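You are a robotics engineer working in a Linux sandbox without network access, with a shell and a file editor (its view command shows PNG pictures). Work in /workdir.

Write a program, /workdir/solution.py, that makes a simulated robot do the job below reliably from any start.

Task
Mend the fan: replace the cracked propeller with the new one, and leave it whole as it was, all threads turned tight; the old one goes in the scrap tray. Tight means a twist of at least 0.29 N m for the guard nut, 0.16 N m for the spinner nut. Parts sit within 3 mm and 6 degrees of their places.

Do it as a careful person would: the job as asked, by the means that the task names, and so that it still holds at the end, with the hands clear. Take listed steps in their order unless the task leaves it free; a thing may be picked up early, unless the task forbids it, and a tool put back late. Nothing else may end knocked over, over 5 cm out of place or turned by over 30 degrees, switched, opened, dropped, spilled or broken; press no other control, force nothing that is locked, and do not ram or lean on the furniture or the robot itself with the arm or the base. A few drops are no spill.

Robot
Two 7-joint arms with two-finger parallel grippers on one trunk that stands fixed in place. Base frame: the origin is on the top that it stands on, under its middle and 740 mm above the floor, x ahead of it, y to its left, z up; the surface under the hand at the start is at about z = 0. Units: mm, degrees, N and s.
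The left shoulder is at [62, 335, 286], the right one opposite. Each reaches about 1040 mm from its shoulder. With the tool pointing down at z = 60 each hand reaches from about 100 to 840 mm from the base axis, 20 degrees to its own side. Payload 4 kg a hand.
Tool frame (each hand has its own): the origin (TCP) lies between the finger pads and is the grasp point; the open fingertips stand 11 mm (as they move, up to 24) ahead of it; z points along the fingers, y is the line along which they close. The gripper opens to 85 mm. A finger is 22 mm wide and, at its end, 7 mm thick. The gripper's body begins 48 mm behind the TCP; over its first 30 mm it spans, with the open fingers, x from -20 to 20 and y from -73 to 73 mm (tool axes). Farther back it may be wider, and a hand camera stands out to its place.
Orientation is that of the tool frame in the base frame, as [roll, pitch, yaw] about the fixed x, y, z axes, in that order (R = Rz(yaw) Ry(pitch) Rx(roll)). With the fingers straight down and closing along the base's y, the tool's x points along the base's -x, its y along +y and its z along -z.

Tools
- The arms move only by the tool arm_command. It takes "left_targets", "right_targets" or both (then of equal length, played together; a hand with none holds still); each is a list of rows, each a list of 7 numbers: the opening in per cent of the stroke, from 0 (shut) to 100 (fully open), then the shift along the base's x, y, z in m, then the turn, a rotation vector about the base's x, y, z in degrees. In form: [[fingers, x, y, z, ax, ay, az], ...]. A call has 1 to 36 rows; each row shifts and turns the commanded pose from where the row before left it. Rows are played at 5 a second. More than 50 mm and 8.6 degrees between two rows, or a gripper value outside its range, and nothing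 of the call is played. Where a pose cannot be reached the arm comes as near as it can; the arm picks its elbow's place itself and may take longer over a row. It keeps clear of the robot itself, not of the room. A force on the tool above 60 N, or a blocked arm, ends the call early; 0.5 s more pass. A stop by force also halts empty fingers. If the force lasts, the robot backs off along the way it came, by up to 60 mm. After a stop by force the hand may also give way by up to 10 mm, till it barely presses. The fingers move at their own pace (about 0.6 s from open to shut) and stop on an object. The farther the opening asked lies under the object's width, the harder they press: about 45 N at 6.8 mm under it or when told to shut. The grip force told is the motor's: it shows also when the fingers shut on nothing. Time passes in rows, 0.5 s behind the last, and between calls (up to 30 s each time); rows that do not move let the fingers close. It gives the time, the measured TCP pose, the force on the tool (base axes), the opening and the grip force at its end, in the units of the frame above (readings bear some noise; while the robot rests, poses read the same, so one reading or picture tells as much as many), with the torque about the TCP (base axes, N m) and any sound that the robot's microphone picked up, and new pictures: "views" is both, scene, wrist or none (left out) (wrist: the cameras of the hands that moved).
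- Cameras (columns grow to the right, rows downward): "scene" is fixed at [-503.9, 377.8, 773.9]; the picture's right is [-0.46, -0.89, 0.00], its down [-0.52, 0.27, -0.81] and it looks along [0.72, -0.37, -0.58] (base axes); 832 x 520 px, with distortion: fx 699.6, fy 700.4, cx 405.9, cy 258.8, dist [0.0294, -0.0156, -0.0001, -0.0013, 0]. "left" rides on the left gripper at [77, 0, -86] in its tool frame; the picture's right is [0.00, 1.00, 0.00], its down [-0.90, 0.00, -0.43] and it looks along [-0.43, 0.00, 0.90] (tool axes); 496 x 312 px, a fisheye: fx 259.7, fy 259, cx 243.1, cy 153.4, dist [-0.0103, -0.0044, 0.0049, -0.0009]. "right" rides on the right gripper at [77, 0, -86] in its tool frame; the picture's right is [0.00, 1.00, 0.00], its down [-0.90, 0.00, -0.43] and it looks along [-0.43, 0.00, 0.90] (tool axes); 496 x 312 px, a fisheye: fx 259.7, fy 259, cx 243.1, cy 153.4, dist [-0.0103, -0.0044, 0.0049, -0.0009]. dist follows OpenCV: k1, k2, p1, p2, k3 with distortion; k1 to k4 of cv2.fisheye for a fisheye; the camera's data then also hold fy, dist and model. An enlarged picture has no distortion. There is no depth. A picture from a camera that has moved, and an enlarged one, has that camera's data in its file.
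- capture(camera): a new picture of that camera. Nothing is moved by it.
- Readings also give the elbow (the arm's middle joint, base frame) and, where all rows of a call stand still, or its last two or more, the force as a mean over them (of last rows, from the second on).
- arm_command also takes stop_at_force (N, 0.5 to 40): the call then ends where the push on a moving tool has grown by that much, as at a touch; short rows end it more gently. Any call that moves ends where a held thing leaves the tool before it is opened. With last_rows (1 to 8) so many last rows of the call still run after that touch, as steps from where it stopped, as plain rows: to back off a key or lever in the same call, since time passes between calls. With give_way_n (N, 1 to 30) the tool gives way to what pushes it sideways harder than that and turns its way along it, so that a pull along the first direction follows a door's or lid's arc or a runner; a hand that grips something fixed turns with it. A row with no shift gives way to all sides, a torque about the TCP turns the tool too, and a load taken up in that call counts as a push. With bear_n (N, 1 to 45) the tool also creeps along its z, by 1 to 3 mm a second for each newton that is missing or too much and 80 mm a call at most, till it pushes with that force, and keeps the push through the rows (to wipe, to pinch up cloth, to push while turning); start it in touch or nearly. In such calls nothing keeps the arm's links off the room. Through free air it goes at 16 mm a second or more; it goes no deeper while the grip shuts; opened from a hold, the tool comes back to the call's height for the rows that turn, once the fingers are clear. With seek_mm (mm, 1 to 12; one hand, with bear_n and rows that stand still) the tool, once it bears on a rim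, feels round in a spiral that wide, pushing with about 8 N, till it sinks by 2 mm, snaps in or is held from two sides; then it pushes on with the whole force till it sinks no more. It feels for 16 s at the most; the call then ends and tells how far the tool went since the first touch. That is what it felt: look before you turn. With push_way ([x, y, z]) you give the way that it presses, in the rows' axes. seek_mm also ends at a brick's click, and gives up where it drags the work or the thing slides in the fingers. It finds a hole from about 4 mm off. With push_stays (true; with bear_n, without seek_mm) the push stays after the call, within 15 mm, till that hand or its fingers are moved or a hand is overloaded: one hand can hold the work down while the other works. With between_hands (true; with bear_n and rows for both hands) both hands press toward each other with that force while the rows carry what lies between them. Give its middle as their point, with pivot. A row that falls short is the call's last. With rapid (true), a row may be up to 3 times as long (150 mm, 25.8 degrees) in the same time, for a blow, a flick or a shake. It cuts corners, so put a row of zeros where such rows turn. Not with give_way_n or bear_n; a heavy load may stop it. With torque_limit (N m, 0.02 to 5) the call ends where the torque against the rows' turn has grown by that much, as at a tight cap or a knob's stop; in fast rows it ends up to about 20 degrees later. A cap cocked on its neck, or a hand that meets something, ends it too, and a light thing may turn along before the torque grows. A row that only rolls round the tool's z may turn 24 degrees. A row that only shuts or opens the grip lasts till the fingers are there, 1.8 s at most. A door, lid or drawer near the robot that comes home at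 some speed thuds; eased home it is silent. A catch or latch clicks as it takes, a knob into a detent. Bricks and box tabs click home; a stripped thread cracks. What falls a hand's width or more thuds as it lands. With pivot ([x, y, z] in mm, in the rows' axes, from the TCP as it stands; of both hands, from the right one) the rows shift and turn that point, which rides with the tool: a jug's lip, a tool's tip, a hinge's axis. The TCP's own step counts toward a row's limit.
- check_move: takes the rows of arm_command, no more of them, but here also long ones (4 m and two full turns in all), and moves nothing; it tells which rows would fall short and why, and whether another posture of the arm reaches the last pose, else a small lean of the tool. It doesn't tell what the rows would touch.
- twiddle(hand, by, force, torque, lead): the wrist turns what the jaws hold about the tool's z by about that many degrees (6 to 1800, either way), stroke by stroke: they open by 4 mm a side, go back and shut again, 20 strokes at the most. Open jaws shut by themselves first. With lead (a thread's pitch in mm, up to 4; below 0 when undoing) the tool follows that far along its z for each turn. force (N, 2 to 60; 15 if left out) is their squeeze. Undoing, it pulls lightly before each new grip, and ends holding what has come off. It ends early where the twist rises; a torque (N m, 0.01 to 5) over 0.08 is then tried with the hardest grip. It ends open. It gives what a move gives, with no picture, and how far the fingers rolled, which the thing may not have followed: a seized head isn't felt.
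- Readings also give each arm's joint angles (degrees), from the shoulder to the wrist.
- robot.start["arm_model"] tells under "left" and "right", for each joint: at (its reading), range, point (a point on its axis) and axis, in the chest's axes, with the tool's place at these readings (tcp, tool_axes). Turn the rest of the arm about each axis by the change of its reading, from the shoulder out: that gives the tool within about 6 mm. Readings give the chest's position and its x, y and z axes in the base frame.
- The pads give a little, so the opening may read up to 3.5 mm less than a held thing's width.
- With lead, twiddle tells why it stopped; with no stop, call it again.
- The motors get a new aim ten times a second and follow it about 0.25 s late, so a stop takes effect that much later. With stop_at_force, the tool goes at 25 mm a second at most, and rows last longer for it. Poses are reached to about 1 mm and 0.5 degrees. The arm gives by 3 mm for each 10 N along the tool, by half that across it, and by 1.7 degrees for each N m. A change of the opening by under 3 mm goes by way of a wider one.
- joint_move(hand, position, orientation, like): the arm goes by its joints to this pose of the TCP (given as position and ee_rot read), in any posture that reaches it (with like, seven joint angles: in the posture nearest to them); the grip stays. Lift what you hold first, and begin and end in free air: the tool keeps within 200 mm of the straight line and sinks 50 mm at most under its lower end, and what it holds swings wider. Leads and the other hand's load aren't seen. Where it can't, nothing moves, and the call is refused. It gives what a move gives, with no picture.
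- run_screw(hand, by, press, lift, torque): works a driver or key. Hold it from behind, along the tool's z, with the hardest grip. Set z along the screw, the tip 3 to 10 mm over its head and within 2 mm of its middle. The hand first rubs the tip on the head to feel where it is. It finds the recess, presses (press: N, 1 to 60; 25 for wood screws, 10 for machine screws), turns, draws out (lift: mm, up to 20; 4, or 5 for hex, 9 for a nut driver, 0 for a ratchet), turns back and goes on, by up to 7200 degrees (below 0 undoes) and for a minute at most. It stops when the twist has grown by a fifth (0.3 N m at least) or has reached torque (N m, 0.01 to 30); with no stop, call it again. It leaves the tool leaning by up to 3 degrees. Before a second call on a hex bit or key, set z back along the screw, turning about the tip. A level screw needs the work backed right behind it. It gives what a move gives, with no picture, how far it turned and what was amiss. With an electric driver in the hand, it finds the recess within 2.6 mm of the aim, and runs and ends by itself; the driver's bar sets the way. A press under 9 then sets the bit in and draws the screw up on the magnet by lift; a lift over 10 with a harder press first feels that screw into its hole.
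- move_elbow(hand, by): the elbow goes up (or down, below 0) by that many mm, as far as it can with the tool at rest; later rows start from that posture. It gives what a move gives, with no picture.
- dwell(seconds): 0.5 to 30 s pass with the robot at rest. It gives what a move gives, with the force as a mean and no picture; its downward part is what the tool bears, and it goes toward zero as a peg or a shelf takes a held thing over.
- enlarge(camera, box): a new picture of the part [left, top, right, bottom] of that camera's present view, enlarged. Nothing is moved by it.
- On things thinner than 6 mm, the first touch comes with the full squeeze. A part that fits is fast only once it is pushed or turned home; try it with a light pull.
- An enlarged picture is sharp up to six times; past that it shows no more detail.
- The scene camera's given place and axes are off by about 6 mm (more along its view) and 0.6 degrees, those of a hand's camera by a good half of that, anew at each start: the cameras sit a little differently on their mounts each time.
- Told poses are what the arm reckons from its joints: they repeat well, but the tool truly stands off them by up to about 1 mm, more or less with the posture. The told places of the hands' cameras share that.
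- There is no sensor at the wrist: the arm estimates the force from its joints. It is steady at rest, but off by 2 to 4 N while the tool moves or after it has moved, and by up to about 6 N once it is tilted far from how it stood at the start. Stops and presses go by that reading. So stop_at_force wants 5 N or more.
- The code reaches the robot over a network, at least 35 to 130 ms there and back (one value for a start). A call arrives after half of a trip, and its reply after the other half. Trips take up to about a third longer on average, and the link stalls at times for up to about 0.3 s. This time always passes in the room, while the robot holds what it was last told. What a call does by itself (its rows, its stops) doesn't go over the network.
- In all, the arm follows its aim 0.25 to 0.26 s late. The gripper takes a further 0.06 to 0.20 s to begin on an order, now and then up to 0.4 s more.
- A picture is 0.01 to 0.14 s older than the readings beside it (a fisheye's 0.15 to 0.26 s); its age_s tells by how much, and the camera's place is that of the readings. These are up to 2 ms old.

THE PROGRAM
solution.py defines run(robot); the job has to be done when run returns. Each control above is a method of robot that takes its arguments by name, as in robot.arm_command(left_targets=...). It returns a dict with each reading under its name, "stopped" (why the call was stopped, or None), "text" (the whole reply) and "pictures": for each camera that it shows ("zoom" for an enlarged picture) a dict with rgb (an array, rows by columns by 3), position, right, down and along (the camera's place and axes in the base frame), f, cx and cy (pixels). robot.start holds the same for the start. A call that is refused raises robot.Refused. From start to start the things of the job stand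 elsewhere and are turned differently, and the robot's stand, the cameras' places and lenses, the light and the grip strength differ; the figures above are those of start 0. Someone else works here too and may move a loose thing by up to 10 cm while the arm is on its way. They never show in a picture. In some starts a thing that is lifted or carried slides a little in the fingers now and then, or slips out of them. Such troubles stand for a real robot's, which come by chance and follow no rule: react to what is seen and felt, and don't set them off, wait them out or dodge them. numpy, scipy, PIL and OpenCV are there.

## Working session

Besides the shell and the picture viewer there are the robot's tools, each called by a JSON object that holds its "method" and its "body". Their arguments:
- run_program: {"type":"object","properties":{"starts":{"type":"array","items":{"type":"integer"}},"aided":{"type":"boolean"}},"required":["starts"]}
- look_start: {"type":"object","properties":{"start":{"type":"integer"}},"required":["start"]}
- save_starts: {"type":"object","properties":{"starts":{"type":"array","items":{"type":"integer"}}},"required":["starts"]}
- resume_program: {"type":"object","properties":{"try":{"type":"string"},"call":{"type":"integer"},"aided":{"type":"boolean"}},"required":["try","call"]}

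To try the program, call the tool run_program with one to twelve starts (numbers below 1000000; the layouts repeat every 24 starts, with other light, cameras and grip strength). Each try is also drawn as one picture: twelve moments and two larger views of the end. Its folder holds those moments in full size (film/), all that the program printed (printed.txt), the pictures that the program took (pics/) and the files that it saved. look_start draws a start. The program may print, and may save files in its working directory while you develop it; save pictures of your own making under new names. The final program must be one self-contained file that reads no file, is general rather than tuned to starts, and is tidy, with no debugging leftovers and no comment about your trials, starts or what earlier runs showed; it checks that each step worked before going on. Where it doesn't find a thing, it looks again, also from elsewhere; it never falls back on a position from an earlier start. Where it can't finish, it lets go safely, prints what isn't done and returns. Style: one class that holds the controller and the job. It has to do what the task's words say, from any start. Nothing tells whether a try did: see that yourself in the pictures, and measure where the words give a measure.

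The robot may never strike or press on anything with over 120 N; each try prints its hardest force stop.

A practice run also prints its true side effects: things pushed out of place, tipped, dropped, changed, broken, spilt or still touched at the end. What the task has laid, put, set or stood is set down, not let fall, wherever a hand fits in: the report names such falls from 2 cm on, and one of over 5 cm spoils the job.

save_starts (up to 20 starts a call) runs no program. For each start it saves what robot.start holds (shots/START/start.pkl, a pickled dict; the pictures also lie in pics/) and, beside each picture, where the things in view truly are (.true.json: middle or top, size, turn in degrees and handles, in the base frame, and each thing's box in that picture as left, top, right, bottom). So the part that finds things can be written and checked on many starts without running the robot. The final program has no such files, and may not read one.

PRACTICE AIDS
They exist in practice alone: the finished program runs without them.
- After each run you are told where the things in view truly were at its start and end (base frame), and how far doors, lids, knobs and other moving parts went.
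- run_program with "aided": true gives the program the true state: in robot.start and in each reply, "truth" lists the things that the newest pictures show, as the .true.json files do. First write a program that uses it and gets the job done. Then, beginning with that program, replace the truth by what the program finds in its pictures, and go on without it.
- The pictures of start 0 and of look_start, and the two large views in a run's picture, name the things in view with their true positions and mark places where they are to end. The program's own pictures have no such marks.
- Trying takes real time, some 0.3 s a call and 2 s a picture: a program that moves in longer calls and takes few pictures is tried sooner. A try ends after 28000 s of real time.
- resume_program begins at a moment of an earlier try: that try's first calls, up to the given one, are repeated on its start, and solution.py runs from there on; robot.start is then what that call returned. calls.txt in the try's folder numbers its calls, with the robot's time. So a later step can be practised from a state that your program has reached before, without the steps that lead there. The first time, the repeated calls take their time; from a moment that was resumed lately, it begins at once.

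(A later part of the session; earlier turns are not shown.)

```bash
        gap = self.gap[hand]
        self.grip(hand, 0)
        if not (width - 3 < self.width(hand) < width + 5 if width else self.width(hand) > 3):
            self.grip(hand, gap)
            raise RuntimeError(f'the fingers did not shut on the {name}')
        position, rotation = self.pose(hand)
        self.load[hand] = SimpleNamespace(name=name, gap=gap, tilt=tilt, square=bool(width),
                                          turn=self.turn.get(name, 0) - yaw_of(rotation),
                                          foot=rotation.inv().apply(foot - position) * (1, 0, 1))

    def foot(self, hand):
        position, rotation = self.pose(hand)
        return position + rotation.apply(self.load[hand].foot)

    def release(self, hand):
        """Notes where the load is left."""
        load = self.load[hand]
        self.where[load.name] = self.foot(hand)[:2]
        self.turn[load.name] = yaw_of(self.pose(hand)[1]) + load.turn
        self.load[hand] = None

    def let_go(self, hand):
        """Opens the fingers and draws them back."""
        gap = self.load[hand].gap
        self.release(hand)
        self.grip(hand, gap)
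        position, rotation = self.aim[hand]
        self.move(hand, position - rotation.apply((0, 0, 45)), step=15)

    def reach_for(self, hand, name, foot, rotation, tilt=0):
        """Comes down on an upright part from just above it and takes hold."""
        size = part(name)
        position = foot + (size.bite + abs(tilt) / 8) * UP - rotation.apply(BITE)
        self.settle(hand, position + (size.top - size.bite + 14) * UP, rotation)
        if self.lower(hand, position[2]) > 2.5:
            raise RuntimeError(f'the fingers met something above the {name}')
        self.settle(hand, position, rotation)
        self.close_on(hand, name, foot, size.width, tilt)

    def lift(self, hand, by):
        self.move(hand, self.aim[hand][0] + by * UP, step=5)

    def choose(self, name, places, hands=HANDS, tilts=(0, -8, -15, -22)):
        """The hand and the tilt of the tool that serve best for an upright part at all the places."""
        options = []
        for hand in hands:
            for tilt in tilts:
                merits = [self.stance(hand, foot + part(name).bite * UP, tilt=tilt)[0] for foot in places]
                far = max(norm(foot[:2] - BASE[hand]) for foot in places)
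                felt = (hand, name) in self.seats
                options.append((min(merits) - 2 * abs(tilt) - far / 10 + 40 * felt, hand, tilt))
        merit, hand, tilt = max(options)
        if merit < -170:
            raise RuntimeError(f'no hand can reach the {name}')
        return hand, tilt

    def pick_up(self, name, goal, hands=HANDS, tilts=(0, -8, -15, -22)):
        """Picks an upright part off the table for a goal; returns the hand that has it."""
        size, xy = part(name), self.where[name]
        self.astray.append(name)
        hand, tilt = self.choose(name, [at(xy, 0), goal], hands, tilts)
        rotation = self.stance(hand, at(xy, size.bite), tilt=tilt)[1]
        self.gap[hand] = size.gap
        self.fly(hand, at(xy, size.bite + 45) - rotation.apply(BITE), rotation)
        seen = self.find_closely(hand, name, xy)
        if seen is not None and norm(seen - xy) > 4:
            self.move(hand, self.aim[hand][0] + at(seen - xy, 0))
            xy = self.where[name] = seen
            seen = self.find_closely(hand, name, xy)
        if seen is None or norm(seen - xy) > 4:
            raise RuntimeError(f'the {name} does not stand where it did')
        foot = at(seen, 0) + rotation.apply(self.bias.get((hand, name), np.zeros(3)))
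        self.reach_for(hand, name, foot, rotation, tilt)
        self.astray.remove(name)
        self.lift(hand, 12)
        return hand

    def put_down(self, hand, spot=None, level=0):
        """Sets the load down at a place, or else on a free patch of the table."""
        load = self.load[hand]
        if spot is None:
            spot = self.free_spot(hand, load.name, self.foot(hand)[:2], load.tilt)[1]
        rotation = None if spot is None else self.stance(hand, at(spot, level), load.foot, load.tilt)[1]
        if rotation is None:
            raise RuntimeError(f'there is no place for the {load.name}')
        position = at(spot, level) - rotation.apply(load.foot)
        self.fly(hand, position + (22 if load.square and not level else 45) * UP, rotation)
        self.move(hand, self.aim[hand][0] + at(position - self.pose(hand)[0], 0))
        if self.lower(hand, position[2] - 8) > (20 if load.square else 45):
            self.bare &= ~self.near(spot, part(load.name).radius + 30)
            raise RuntimeError(f'something is in the way of the {load.name}')
        self.let_go(hand)
        foot = self.where[load.name]
        seen = self.find_closely(hand, load.name, foot, level) if load.square else None
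        if seen is None:
            self.astray.append(load.name)
        elif norm(seen - foot) < 3:
            self.bias[hand, load.name] = rotation.inv().apply(at(foot - seen, 0))

    def fit(self, hand, foot, rotation):
        """Lowers the load into its seat, feeling for the way in if it lands on a rim."""
        load = self.load[hand]
        size, snaps = part(load.name), load.name in PINS
        force, beyond = (18, 12) if snaps else (6, 3)
        position = foot - rotation.apply(load.foot)
        above = position + (size.entry + 8) * UP

        def pushed_home():
            short = self.lower(hand, position[2] - beyond, force) - beyond
            return 'snap' in self.heard if snaps else short < size.play

        self.fly(hand, above, rotation)
        for _ in range(3):
            self.settle(hand, above, rotation)
            self.heard = ''
            if pushed_home():
                return
            self.follow(hand, [self.aim[hand]] * 2, bear_n=force + 4, seek_mm=6)
            if pushed_home():
                return
        self.settle(hand, above, rotation)
        raise RuntimeError(f'the {load.name} does not go into its place')

    # Taking the fan apart

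    def pin_stance(self, name):
        """Place of a pin in the fan, and the tool's rotation and tilt there: the fingers shut along the rim."""
        hand = self.main
        bearing = self.lugs[hand] + 90 * PINS.index(name)
        xy = self.seats.get((hand, name), self.axis[hand] + PIN_CIRCLE * unit(bearing))
        options = [(*self.stance(hand, at(xy, 117), BITE, tilt, (bearing, bearing + 180)), tilt)
                   for tilt in (0, -12, 12)]
        merit, rotation, tilt = max(options, key=lambda option: min(option[0], -8) - abs(option[2]) / 4)
        if rotation is None:
            raise RuntimeError(f'the {hand} hand cannot reach the hole of {name}')
        return xy, rotation, tilt

    def take_hold(self, name, hand, tilt=0):
        """Grips a part that sits in the fan."""
        size = part(name)
        if name in PINS:
            xy, rotation, tilt = self.pin_stance(name)
        else:
            xy = self.axis[hand]
            rotation = self.stance(hand, at(xy, size.seat + size.bite), tilt=tilt)[1]
        self.gap[hand] = size.gap
        self.fly(hand, at(xy, max(size.seat + size.top, 130) + 25) - rotation.apply(BITE), rotation)
        if name in PINS:
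            seen = self.find_closely(hand, name, xy, size.seat, 8)
            xy = xy if seen is None else seen
        self.reach_for(hand, name, at(xy, size.seat), rotation, tilt)
        self.seats.setdefault((hand, name), self.foot(hand)[:2])

    def twiddle(self, hand, name, **arguments):
        """Turns the nut between the fingers; returns why that stopped, if it did."""
        self.load[hand] = None
        reply = self.call('twiddle', hand=hand, force=30, **arguments)
        self.aim[hand], self.gap[hand] = self.pose(hand), min(self.width(hand), 85)
        if name in self.built and self.width(hand) < part(name).width - 4:
            self.built.remove(name)
            self.where[name] = self.fan
            self.astray.append(name)
            raise RuntimeError(f'the {name} is no longer between the fingers')
        return reply['stopped'] or ''

    def unscrew(self, hand, name):
        """Turns the nut till it comes off. The turning also tells where the axis truly is."""
        load, (position, rotation), felt = self.load[hand], self.pose(hand), []
        for turns in range(2, 20, 2):
            stop = self.twiddle(hand, name, by=-720, lead=-THREADS[name][0])
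            felt.append(self.pose(hand)[0][:2])
            self.axis[hand] = self.seats[hand, name] = np.mean(felt, axis=0)
            if 'come off' in stop:
                self.gap[hand], self.load[hand] = 0, load
                load.foot[0] = 0
                return
            self.swing(hand, at(self.axis[hand], position[2] + min(turns, 5) - 1), rotation)
        raise RuntimeError(f'the {name} does not come off')

    def take_off(self, name):
        """Takes the topmost part off the fan and sets it down; the cracked propeller goes in the tray."""
        hand, tilt, size = self.main, 0, part(name)
        if name == 'dome':
            hand = max(HANDS, key=lambda hand: self.free_spot(hand, name, self.fan)[0])
            self.turn[name] = self.lugs[hand]
        elif name == 'old propeller':
            self.where['tray'] = self.search('tray', self.where['tray'])
            hand, tilt = self.choose(name, [at(self.fan, size.seat), at(self.where['tray'], TRAY_FLOOR)])
        self.take_hold(name, hand, tilt)
        if name in THREADS:
            self.tight = [other for other in self.tight if other != name]
            self.unscrew(hand, name)
        self.built.remove(name)
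        self.lift(hand, size.entry + 8)
        if name == 'old propeller':
            self.put_down(hand, self.where['tray'], TRAY_FLOOR)
        else:
            self.put_down(hand)

    def scrap(self):
        """Makes sure that the cracked propeller lies in the tray."""
        name = 'old propeller'
        self.where['tray'] = self.search('tray', self.where['tray'])
        self.where[name] = self.search(name, self.where[name])
        self.scrapped = norm(self.where[name] - self.where['tray']) < 30
        if not self.scrapped:
            self.put_down(self.pick_up(name, at(self.where['tray'], TRAY_FLOOR)), self.where['tray'], TRAY_FLOOR)

    # Building it up

    def tighten(self, name):
        """Turns a nut on till its twist reaches the torque."""
        hand, (lead, torque) = self.main, THREADS[name]
        if not self.load[hand]:
            self.take_hold(name, hand)
        rotation = self.aim[hand][1]
        for _ in range(12):
            if 'torque asked' in self.twiddle(hand, name, by=360, lead=lead, torque=torque):
                self.move(hand, at(self.axis[hand], 185), step=15)
                self.tight.append(name)
                return
            self.swing(hand, at(self.axis[hand], self.pose(hand)[0][2]), rotation)
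        raise RuntimeError(f'the {name} does not come tight')

    def dome_stance(self, hand, foot):
        """The tool's rotation that brings the lugs of the held dome over the holes, each over its own if it can."""
        load, held, rotation = self.load[hand], self.foot(hand), self.pose(hand)[1]
        lugs = find_lugs(self.look(hand), held[:2], held[2] + 4)
        if lugs is None:
            raise RuntimeError('the lugs of the dome do not show')
        load.turn += wrap(lugs - yaw_of(rotation) - load.turn, 90)
        options = [(*self.stance(hand, foot, load.foot, load.tilt, [self.lugs[hand] - load.turn + quarter]), quarter)
                   for quarter in (0, 90, 180, 270)]
        return max(options, key=lambda option: option[0] + 25 * (option[2] == 0))[1]

    def put_on(self, name):
        """Takes a part from the table to its place in the fan."""
        size = part(name)
        if name in PINS:
            xy, rotation, tilt = self.pin_stance(name)
            hand = self.pick_up(name, at(xy, size.seat), [self.main], [tilt])
        else:
            hand = self.pick_up(name, at(self.fan, size.seat))
            load, xy = self.load[hand], self.seats.get((hand, name), self.axis[hand])
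            rotation = (self.dome_stance(hand, at(xy, size.seat)) if name == 'dome' else
                        self.stance(hand, at(xy, size.seat), load.foot, load.tilt)[1])
        self.fit(hand, at(xy, size.seat), rotation)
        self.built.append(name)
        if name in THREADS and hand == self.main:
            del self.where[name]
            self.tighten(name)
        else:
            self.let_go(hand)
            del self.where[name]

    def inspect(self):
        """Looks the finished fan and the tray over."""
        hand = self.main
        self.gap[hand] = 85
        self.fly(hand, at(self.fan, 330), down(heading(self.fan - BASE[hand])))
        if find_knob(self.look(hand), self.axis[hand], 4) is None:
            raise RuntimeError('the dome does not show in its place')
        self.scrapped, self.inspected = False, True

#RESCUE
    # The job

    def next_step(self):
        """Title and method of what has to be done next, or None."""
        if self.fan is None:
            return 'find the fan', self.survey
        for hand in HANDS:
            if hand not in self.axis:
                return f'gauge the {hand} hand', partial(self.gauge, hand)
            if self.load[hand]:
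                return f'set the {self.load[hand].name} down', partial(self.put_down, hand)
        if not {'tray', 'new propeller'} <= {*self.where, *self.built}:
            return 'find the tray and the new propeller', self.find_loose_things
        for name in self.astray:
            if name not in self.buried or not self.built:
                return f'recover the {name}', partial(self.recover, name)
        if self.buried or self.built != WHOLE_FAN[:len(self.built)]:
            return f'take the {self.built[-1]} off', partial(self.take_off, self.built[-1])
        if not self.scrapped:
            return 'scrap the old propeller', self.scrap
        for name in THREADS:
            if name not in self.tight and name in ('guard nut', *self.built):
                return f'tighten the {name}', partial(self.tighten, name)
        if self.built != WHOLE_FAN:
            name = WHOLE_FAN[len(self.built)]
            return f'put the {name} on', partial(self.put_on, name)
        return None if self.inspected else ('look the fan over', self.inspect)

    def attempt(self, title, step):
        try:
            step()
        except (RuntimeError, self.robot.Refused) as setback:
            print(f'{title}: {setback}')
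            self.setbacks[title] += 1

    def run(self):
        for _ in range(MOST_STEPS):
            step = self.next_step()
            if step is None or self.setbacks[step[0]] >= TRIES:
                break
            self.attempt(*step)
        step = self.next_step()
        for hand in HANDS:
            if self.load[hand]:
                self.attempt('let go', partial(self.put_down, hand))
            self.attempt('clear the hands', partial(self.rest, hand))
        if step is None:
            print('The fan is mended.')
        else:
            missing = ', '.join(name for name in WHOLE_FAN if name not in self.built) or 'nothing'
            print(f'Not done: {step[0]} and what follows. Not on the fan: {missing}.')


def run(robot):
    FanMender(robot).run()
E
python3 - <<'E'
from ed import *
ed('p1_vision.py','from collections import namedtuple','from collections import Counter, namedtuple',
'PIN_CIRCLE = 101.8\n','PIN_CIRCLE = 101.8\nNUT_RADIUS = 14.8\n',
'''    hue = 60 * (g - b) / np.maximum(r - b, 1) - 5 * (r > 235)  # glare makes all of them yellower
''','''    hue = 60 * (g - b) / np.maximum(r - b, 1)
''',
'''    return (hue > low) & (hue < high) & (r - b > purity * r + 6)''','''    glare = (r > 232) & (hue < 68)  # it makes all of them yellower
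    return (hue > low) & ((hue < high) | glare) & (r - b > purity * r + 6)''')
E
python3 -c "
exec(open('p1_vision.py').read()+open('p2_job.py').read())
print(yaw_of(down(30,20)), yaw_of(down(-100,-40)))"; cat t5.py | head -30
```

```text
29.999999999999993 260.0
from pv import *
from mont import mont
ims=[]
for s in (27,33,40,45):
    d=load(s)
    for k in ('left_front','left_back','right_front','right_back'):
        ims.append(cv2.cvtColor(d[k]['rgb'],cv2.COLOR_RGB2BGR))
mont(ims,'v/a.png',4,420)
ims=[]
for s in S:
    d=load(s);tot=0
    for k in ('left_front','left_back','right_front','right_back'):
        m,xy=plain_table(d[k],5,1000)
        m=opened(m,9)
        tot=tot+m.astype(int)
    im=np.dstack([np.clip(tot*100,0,255)]*3).astype(np.uint8)
    for n,t in d['truth'].items():
        c=t.get('centre')
        if c is None: continue
        box=cv2.boxPoints(((c[0],c[1]),tuple(t['size'][:2]),t['yaw'] if n!='leaflet' else t['yaw']))
        cv2.polylines(im,[((box+1000)/5).astype(np.int32)],True,(0,0,255))
    for b in((60,330),(60,-330)): cv2.circle(im,((b[0]+1000)//5,(b[1]+1000)//5),9,(0,255,0))
    ims.append(np.ascontiguousarray(im[::-1,130:].transpose(1,0,2)[::-1]))
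mont(ims,'v/b.png',4,420)
```

```bash
cd /workdir && wc -l p1_vision.py p2_job.py p3_dev.py p2_v2.py && cat build.sh && sed -n 1,400p p2_job.py
```

```text
  359 p1_vision.py
  758 p2_job.py
   68 p3_dev.py
  772 p2_v2.py
 1957 total
#!/bin/bash
# build.sh final | dev [state.pkl [count]]
cd /workdir
if [ "$1" = final ]; then cat p1_vision.py p2_job.py > solution.py
else (cat p1_vision.py p2_job.py p3_dev.py; echo "RESUME, COUNT = '$2', ${3:-99}") > solution.py; fi
python3 -m py_compile solution.py && wc -l solution.py


HANDS = ('left', 'right')
OTHER = {'left': 'right', 'right': 'left'}
SIDE = {'left': 1, 'right': -1}
BASE = {hand: np.array([60.0, 330.0 * SIDE[hand]]) for hand in HANDS}
SHOULDER_Z, WRIST, FINGERTIP = 286.0, 309.5, 23.3
UP = np.array([0.0, 0.0, 1.0])
BITE = np.array([0.0, 0.0, 20.0])  # the point between the fingertips, in the tool frame
TALL = 275.0  # nothing that stands on the table is higher
# Balls round the fingers, hand, camera and wrist: x, y, z in the tool frame, and radius.
HAND_BALLS = np.array([(0, 20, 0, 14), (0, -20, 0, 14), (0, 45, -50, 22), (0, -45, -50, 22), (80, 25, -95, 28),
                       (80, -25, -95, 28), (0, 0, -125, 50), (0, 0, -210, 56), (0, 0, -300, 56)], float)
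# Obstacles are upright drums: x, y, radius, bottom and top. These are the robot's own mast and posts.
POSTS = [(0, 0, 25, 0, 2000), (0, 0, 70, 0, 100), *((*xy, 55, 0, 480) for xy in BASE.values())]
TABLE = grid((0, 0), 1000, 5.0)

# width: between the pads; gap: the opening on the way; bite: where the fingertips hold it, over its
# foot; seat: the foot's height in the fan; entry: how far over the seat it begins to go on; play: how
# far over the seat it may seem to end; mark: height of the bore or edge that is looked for; top: its
# whole height; radius: the room that it needs.
Part = namedtuple('Part', 'width gap bite seat entry play mark top radius')
PARTS = {'dome': Part(41.2, 62, 54.7, 103.7, 20, 2.5, 63.8, 64, 112),
         'nut': Part(29.2, 46, 7.5, 125, 11, 8.5, 12, 19, 16),
         'washer': Part(21.8, 36, 4.3, 120, 16, 7, 5, 5, 12),
         'propeller': Part(30.5, 48, 21.5, 94, 42, 8, 26, 26, 80),
         'guard nut': Part(48, 64, 4.5, 73, 0, 0, 12, 12, 24),
         'pin': Part(15.4, 28, 20, 97, 14, 0, 26, 28, 12)}
PINS = ['pin 1', 'pin 2', 'pin 3', 'pin 4']
WHOLE_FAN = ['new propeller', 'washer', 'spinner nut', 'dome', *PINS]
COLOURS = {'old propeller': 'ochre', 'new propeller': 'lemon'}
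SHANK_WIDTH, LYING_PIN = 5.6, np.array([2.0, 0.0, 25.3])
MEETING = np.array([380.0, 0.0, 350.0])
TRAY_FLOOR = 4.0
THREADS = {'guard nut': (1.5, 0.37), 'spinner nut': (1.0, 0.23)}  # pitch and the torque to reach
TRIES, MOST_STEPS = 6, 90


def kind(name):
    return name if name in PARTS else next(word for word in name.split() if word in PARTS)


def part(name):
    return PARTS[kind(name)]


def yaw_of(rotation):
    return heading(rotation.apply((0, 1, 0))) + 90


class FanMender:
    """Takes the fan apart, swaps the propeller and builds the fan up again.

    Each step is chosen from what is known of the parts. One that does not come off raises
    RuntimeError, after which the next step is chosen afresh.
    """

    def __init__(self, robot):
        self.robot = robot
        self.readings = dict(robot.start)
        pictures = robot.start['pictures']
        self.gains = {camera: white_balance(pic['rgb']) for camera, pic in pictures.items()}
        self.first = {hand: (pictures[hand], *self.pose(hand)) for hand in HANDS}
        self.fault = {camera: np.zeros(6) for camera in pictures}
        self.aim = {hand: self.pose(hand) for hand in HANDS}
        self.gap = dict.fromkeys(HANDS, 85.0)
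        self.load = dict.fromkeys(HANDS)
        self.resting = dict.fromkeys(HANDS, False)
        self.heard = ''
        self.views = []
        self.fan = self.main = self.bare = self.room = None
        self.axis, self.lugs = {}, {}  # the fan's axis and its pins' bearing, as each arm reckons them
        self.seats = {}  # where a hand felt a part as it took it out of the fan
        self.bias = {}  # how far off a hand's camera saw a part that the hand had just set down
        self.built = ['old propeller', *WHOLE_FAN[1:]]  # what is on the fan, from the bottom up
        self.where = {}  # last known places of the other things
        self.turn = {}  # and their bearings
        self.astray = []  # parts that are not known to stand upright in the open
        self.buried = []  # those of them that lie in the guard, under the propeller
        self.tight = []
        self.scrapped = self.inspected = False
        self.setbacks = Counter()

    # Readings and pictures

    def call(self, control, **arguments):
        reply = getattr(self.robot, control)(**arguments)
        self.readings.update({key: value for key, value in reply.items() if key.startswith(HANDS)})
        self.heard += ' '.join(line for line in reply['text'].splitlines() if line.startswith('heard'))
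        return reply

    def pose(self, hand):
        return (np.array(self.readings[hand + '_position'], float),
                Rot.from_euler('xyz', self.readings[hand + '_ee_rot'], degrees=True))

    def width(self, hand):
        return self.readings[hand + '_gripper_width']

    def look(self, camera, point=None, half=None):
        """A picture; with a point, a hand camera's enlarged one of so many mm round that point."""
        if point is None:
            pic = self.call('capture', camera=camera)['pictures'][camera]
        else:
            lens, position, rotation = self.first[camera]
            now, turned = self.pose(camera)
            seen_first = position + (rotation * turned.inv()).apply(point - now)
            size = np.array(lens['rgb'].shape[1::-1])
            span = np.clip(lens['f'] * half / norm(seen_first - lens['position']), 42, size[1] / 2 - 1)
            middle = np.clip(project(corrected(lens, self.fault[camera]), seen_first), span, size - span)
            box = [int(edge) for edge in (*(middle - span), *(middle + span))]
            pic = self.call('enlarge', camera=camera, box=box)['pictures']['zoom']
        return corrected({**pic, 'gains': self.gains[camera]}, self.fault[camera])

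    # Motion

    def follow(self, hand, poses, **options):
        """Plays the tool through the poses; False if a touch ended the move."""
        rows, (position, rotation) = [], self.aim[hand]
        for ahead, turned in poses:
            rows.append([self.gap[hand] / 0.85, *((ahead - position) / 1000).tolist(),
                         *(turned * rotation.inv()).as_rotvec(degrees=True).tolist()])
            position, rotation = ahead, turned
        self.resting[hand] = False
        for first in range(0, len(rows), 36):
            reply = self.call('arm_command', **{hand + '_targets': rows[first:first + 36]}, **options)
            self.aim[hand] = poses[:first + 36][-1]
            short = 'out of reach' in reply['text']
            missed = short and norm(self.pose(hand)[0] - self.aim[hand][0]) > 8
            if short or reply['stopped'] or 'bear_n' in options:
                self.aim[hand] = self.pose(hand)
            self.check_load(hand)
            if missed or (reply['stopped'] and not options):
                raise RuntimeError(f'the {hand} arm did not get through')
            if reply['stopped']:
                return False
        return True

    def move(self, hand, position, rotation=None, step=40, **options):
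        """Goes straight to a pose."""
        start, facing = self.aim[hand]
        turn = np.zeros(3) if rotation is None else (facing.inv() * rotation).as_rotvec(degrees=True)
        count = int(max(norm(position - start) / step, norm(turn) / 8)) + 1
        shares = [*np.arange(1, count + 1) / count, 1]
        return self.follow(hand, [(start + share * (position - start),
                                   facing * Rot.from_rotvec(share * turn, degrees=True))
                                  for share in shares], **options)

    def settle(self, hand, position, rotation):
        """Goes to a pose and steers out most of what the measured pose then lacks of it."""
        if norm(position - self.aim[hand][0]) > 2:
            self.move(hand, position, rotation, step=20)
        for slack in (0.7, 1.0):
            now, facing = self.pose(hand)
            shift, turn = position - now, (rotation * facing.inv()).as_rotvec(degrees=True)
            if norm(shift) > slack or norm(turn) > slack:
                self.move(hand, self.aim[hand][0] + 0.7 * shift,
                          Rot.from_rotvec(0.7 * turn, degrees=True) * self.aim[hand][1])

    def grip(self, hand, gap):
        self.gap[hand] = gap
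        self.follow(hand, [self.aim[hand]] * 2)

    def route(self, hand, position, rotation, step=46):
        """Poses that lead round the robot's posts to a pose, turning the wrist the way it has room for."""
        start, facing = self.aim[hand]
        ends = [(heading(p[:2] - BASE[hand]), norm(p[:2] - BASE[hand]), p[2]) for p in (start, position)]
        change = np.subtract(ends[1], ends[0])
        twist = -SIDE[hand] * self.readings[hand + '_joint angles'][6]
        spin = change[0] + wrap(yaw_of(rotation) - ends[1][0]) - twist
        spin += wrap(yaw_of(rotation) - yaw_of(facing) - spin)
        rest = ((Rot.from_euler('z', spin, degrees=True) * facing).inv() * rotation).as_rotvec(degrees=True)

        def place(share):
            bearing, radius, z = ends[0] + share * change
            chord = unit(min(abs(change[0]), 120) / 2)[0] / unit(min(abs(change[0]), 120) * (share - 0.5))[0]
            xy = BASE[hand] + max(chord * radius, min(radius, 280)) * unit(bearing)
            for post in (np.zeros(2), BASE[OTHER[hand]]):
                berth = min((1 - share) * norm(start[:2] - post) + share * norm(position[:2] - post), 210)
                xy = post + (xy - post) * max(berth / norm(xy - post), 1)
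            return at(xy, z)

        pace = 50 * np.linalg.norm(np.diff([place(share) for share in np.linspace(0, 1, 51)], axis=0), axis=1).max()
        count = int(max(pace / step, (abs(spin) + norm(rest)) / 8)) + 1
        return [(place(share), Rot.from_euler('z', share * spin, degrees=True) * facing
                 * Rot.from_rotvec(share * rest, degrees=True)) for share in [*np.arange(1, count + 1) / count, 1]]

    def swing(self, hand, position, rotation):
        self.follow(hand, self.route(hand, position, rotation))

    def cruise(self, hand):
        """The height at which a hand and its load pass over everything."""
        load = self.load[hand]
        return TALL + 15 + max(FINGERTIP + 10, load.foot[2] if load else 0)

    def rise(self, hand):
        position = self.aim[hand][0]
        if position[2] < self.cruise(hand) - 3:
            self.move(hand, at(position, self.cruise(hand)))

    def fly(self, hand, position, rotation):
        """Takes the tool over the things on the way to a pose in free air, no higher than it has to."""
        self.rest(OTHER[hand])
        poses = [self.aim[hand], *self.route(hand, at(position, self.aim[hand][0][2]), rotation, 30)]
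        floor = maximum_filter([self.floor(hand, *pose) for pose in poses], 3, mode='nearest')
        floor[0], floor[-1] = max(floor[0], poses[0][0][2]), max(floor[-1], position[2])
        rows = np.arange(len(poses))
        heights = (floor - 35 * abs(rows - rows[:, None])).max(1)
        if heights[0] > poses[0][0][2] + 1:
            self.move(hand, at(poses[0][0], heights[0]))
        self.follow(hand, [(at(place, z), turned) for (place, turned), z in zip(poses[1:], heights[1:])])
        if heights[-1] > position[2] + 1:
            self.move(hand, position)

    def rest(self, hand):
        """Brings an arm up and to its own side, out of the other one's way."""
        if self.resting[hand]:
            return
        crowded = self.fan is not None and norm(self.fan - BASE[hand]) < 320
        bearing = 30 * SIDE[hand] * crowded
        position, rotation = at(BASE[hand] + 280 * unit(bearing), 430), down(bearing)
        self.rise(hand)
        self.swing(hand, position, rotation)
        if abs(self.readings[hand + '_joint angles'][2]) > 35 and not self.load[hand]:
            self.call('joint_move', hand=hand, position=position.tolist(),
                      orientation=rotation.as_euler('xyz', degrees=True).tolist(),
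                      like=[-bearing, -4.5, 0, 88.4, 0, 96, 0])
            self.aim[hand] = self.pose(hand)
        self.resting[hand] = True

    def lower(self, hand, z, force=6):
        """Lowers the tool gently to a height or till it touches; returns how far short it ended.

        The force reading is rough, so an early touch counts only when a second try gets no farther.
        """
        short = self.pose(hand)[0][2] - z
        for _ in range(3):
            free = self.move(hand, self.aim[hand][0] - short * UP, step=5, stop_at_force=force)
            before, short = short, self.pose(hand)[0][2] - z
            if free or short < 4.5 or short > before - 0.7:
                break
        return short

    # Room for the hands

    def distance_from(self, taken):
        return cv2.distanceTransform((~taken).astype(np.uint8), cv2.DIST_L2, 5) * 5

    def near(self, xy, radius):
        return np.linalg.norm(TABLE - xy, axis=2) < radius

    def map_table(self):
        """Notes how far each cell lies from whatever is neither bare table nor a known thing."""
        known = self.near(self.fan, 165) | self.near((0, 0), 140)
        for xy in (*BASE.values(), *self.where.values()):
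            known |= self.near(xy, 150)
        self.room = self.distance_from(opened(~(self.bare | known), 3))

    def room_at(self, points):
        columns, rows = np.round((points[:, :2] - TABLE[0, 0]) / 5).astype(int).clip(0, len(TABLE) - 1).T
        return self.room[rows, columns]

    def drums(self):
        """The fan as it is built now and the things that stand about, as obstacles."""
        fan = [(78, 0, 90), (111, 88, 126), *([(84, 0, 144), (24, 0, 169)] if 'dome' in self.built else [(16, 0, 146)])]
        held = [load.name for load in self.load.values() if load]
        return np.array([(*self.fan, *drum) for drum in fan]
                        + [(*xy, 135, 0, 32) if name == 'tray' else (*xy, part(name).radius, 0, part(name).top + 4)
                           for name, xy in self.where.items() if name not in held])

    def floor(self, hand, position, rotation):
        """The lowest height at which the tool and its load may pass that place."""
        load = self.load[hand]
        offsets, radii = rotation.apply(HAND_BALLS[:, :3]), HAND_BALLS[:, 3]
        undersides, margin = offsets[:, 2] - radii, 45
        if load:
            offsets, radii = np.vstack([offsets, rotation.apply(load.foot)]), np.append(radii, part(load.name).radius)
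            undersides, margin = np.append(undersides, offsets[-1, 2]), 15
        points, drums = position + offsets, self.drums()
        over = np.linalg.norm(points[:, None, :2] - drums[:, :2], axis=2) < drums[:, 2] + radii[:, None] + margin
        tops = np.maximum((over * drums[:, 4]).max(1), TALL * (self.room_at(points) < radii + 10))
        wrist = rotation.apply((0, 0, -WRIST))
        folded = SHOULDER_Z - wrist[2] + np.sqrt(max(260 ** 2 - norm((position + wrist)[:2] - BASE[hand]) ** 2, 0))
        return max((np.maximum(tops, 15) + margin - undersides).max(), folded * (folded > SHOULDER_Z - wrist[2]))

    def clearance(self, position, rotation):
        """The least gap between the hand and anything but what lies between its fingertips."""
        balls, bite = position + rotation.apply(HAND_BALLS[:, :3]), position + rotation.apply(BITE)
        drums = np.array(POSTS + [drum for drum in self.drums()
                                  if norm(bite[:2] - drum[:2]) > drum[2] or not drum[3] - 12 < bite[2] < drum[4] + 5])
        gaps = np.max([np.linalg.norm(balls[:, None, :2] - drums[:, :2], axis=2) - drums[:, 2],
                       balls[:, 2:] - drums[:, 4], drums[:, 3] - balls[:, 2:]], axis=0).min(1)
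        gaps = np.minimum(gaps, np.maximum(self.room_at(balls), balls[:, 2] - TALL))
        gaps[2:] = np.minimum(gaps[2:], balls[2:, 2])
        return (gaps - HAND_BALLS[:, 3]).min()

    def stance(self, hand, point, offset=BITE, tilt=0, yaws=None):
        """Merit and rotation of the best way to bring a point of the tool to a point of the room."""
        bearing = heading(point[:2] - BASE[hand])
        best = (-np.inf, None)
        for yaw in bearing + np.arange(-120, 121, 15) if yaws is None else yaws:
            rotation = down(yaw, tilt)
            position = point - rotation.apply(offset)
            wrist = position - rotation.apply((0, 0, WRIST)) - at(BASE[hand], SHOULDER_Z)
            twist = abs(wrap(yaw - bearing))
            if twist < 150 and abs(bearing) < 135 and norm(wrist) > 249 and norm(wrist + 150 * UP) < 724:
                gap = self.clearance(position, rotation)
                best = max(best, (min(gap, 30, 3 * gap) - twist / 12, rotation), key=lambda option: option[0])
        return best

    def free_spot(self, hand, name, near, tilt=0):
        """Merit and place of the best patch of bare table for a part: roomy, handy and not far."""
        taken = ~self.bare | self.near(self.fan, 125)
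        for other, xy in self.where.items():
            if other != name:
                taken |= self.near(xy, 150 if other == 'tray' else part(other).radius)
        room = np.minimum(self.distance_from(taken) - part(name).radius, self.room - 45)
        handy = (room > 5) & (TABLE[..., 0] > 110)
        for user in {hand, self.main if name in PINS else hand}:
            handy &= self.near(BASE[user], 640) & ~self.near(BASE[user], 265)
        merit = np.where(handy, np.minimum(room, 45) - np.linalg.norm(TABLE - near, axis=2) / 7, -np.inf)
        for _ in range(25):
            best = np.unravel_index(merit.argmax(), merit.shape)
            if merit[best] > -np.inf and self.stance(hand, at(TABLE[best], part(name).bite), tilt=tilt)[0] > 0:
                return merit[best], TABLE[best]
            merit[self.near(TABLE[best], 30)] = -np.inf
        return -np.inf, None

    # Looking round

    def survey(self):
        """Finds the fan and the bare table."""
        for hand in HANDS:
            self.rest(hand)
        self.views = [self.look('scene')]
        self.bare = np.zeros(TABLE.shape[:2], bool)
        tries = self.setbacks['find the fan']
        for hand in HANDS:
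            for tilt in (16, -12):
                self.move(hand, self.aim[hand][0], down(-SIDE[hand] * 20 * tries, tilt))
                self.views.append(self.look(hand))
                self.bare |= bare_table(self.views[-1], TABLE)
        sightings = [sighting for view in self.views for sighting in find_fan(view)]
        if not sightings:
            raise RuntimeError('the fan is not in sight')
        votes = [[axis for pins, axis in sightings if norm(axis - first) < 35 for _ in range(1 + pins)]
                 for _, first in sightings]
        self.fan = np.median(max(votes, key=len), axis=0)
        self.main = max(HANDS, key=lambda hand: norm(self.fan - BASE[hand]))
        self.map_table()

    def gauge(self, hand):
        """Looks at the fan from three sides, which places it and trues the hand's camera."""
        bearing = heading(self.fan - BASE[hand]) + 7 * self.setbacks[f'gauge the {hand} hand']
        self.gap[hand] = 85
        self.fly(hand, at(self.fan, 330), down(bearing))
        pics = [self.look(hand)]
        axis = find_knob(pics[0], self.fan, 60)
        if axis is None:
            raise RuntimeError('the knob of the guard is not in sight')
        self.views.append(pics[0])
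        self.bare |= bare_table(pics[0], TABLE)
        self.move(hand, at(axis, 225))
        for side in (-1, 1):
            rotation = self.stance(hand, at(axis, 205), yaws=bearing + side * np.array([50, 65, 80]))[1]
            self.swing(hand, at(axis, 225), rotation)
            pics.append(self.look(hand))
        fit = calibrate(pics, axis)
        if fit is None:
            raise RuntimeError('the views of the fan do not agree')
        self.fault[hand], self.axis[hand], self.lugs[hand] = fit
        self.fan = self.axis[hand]

    def find_loose_things(self):
        for name in ('tray', 'new propeller'):
            found = [xy for view in self.views for xy in self.sightings(view, name, np.array((200, 0)), 750)]
            self.where[name] = (min(found, key=lambda xy: sum(norm(xy - other) for other in found))
                                if found else self.search(name, self.fan))
        self.map_table()

    def lookouts(self, first, half):
        """Pictures from above a place, and then from above the rest of the table: (place, picture)."""
        places = [self.fan + 170 * unit(bearing) for bearing in range(-120, 121, 60)]
        places += [BASE[hand] + radius * unit(bearing * SIDE[hand]) for hand in HANDS
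                   for radius, bearing in ((220, 0), (430, 0), (440, -40), (240, 65), (420, 35), (200, -100))]
        for xy in [first, *sorted(places, key=lambda xy: norm(xy - first))]:
            hands = [hand for hand in HANDS if not self.load[hand]]
            hand = min(hands, key=lambda hand: abs(norm(xy - BASE[hand]) - 400))
            bearing = heading(xy - BASE[hand])
            posts = [BASE[hand] + radius * unit(bearing)
                     for radius in np.arange(np.clip(norm(xy - BASE[hand]) - 30, 200, 560), 199, -20)]
            posts = [post for post in posts if self.clearance(at(post, 200), down(bearing)) > 0]
            if posts:
                self.gap[hand] = 85
                self.fly(hand, at(posts[0], 330), down(bearing, 6))
                yield xy, self.look(hand, at(xy, 0), half)

    def sightings(self, pic, name, near, reach, level=0):
        """Places at which a picture shows a thing upright on a level, the nearest first."""
        z = level + (0 if name == 'tray' else part(name).mark)
        if name == 'tray':
```

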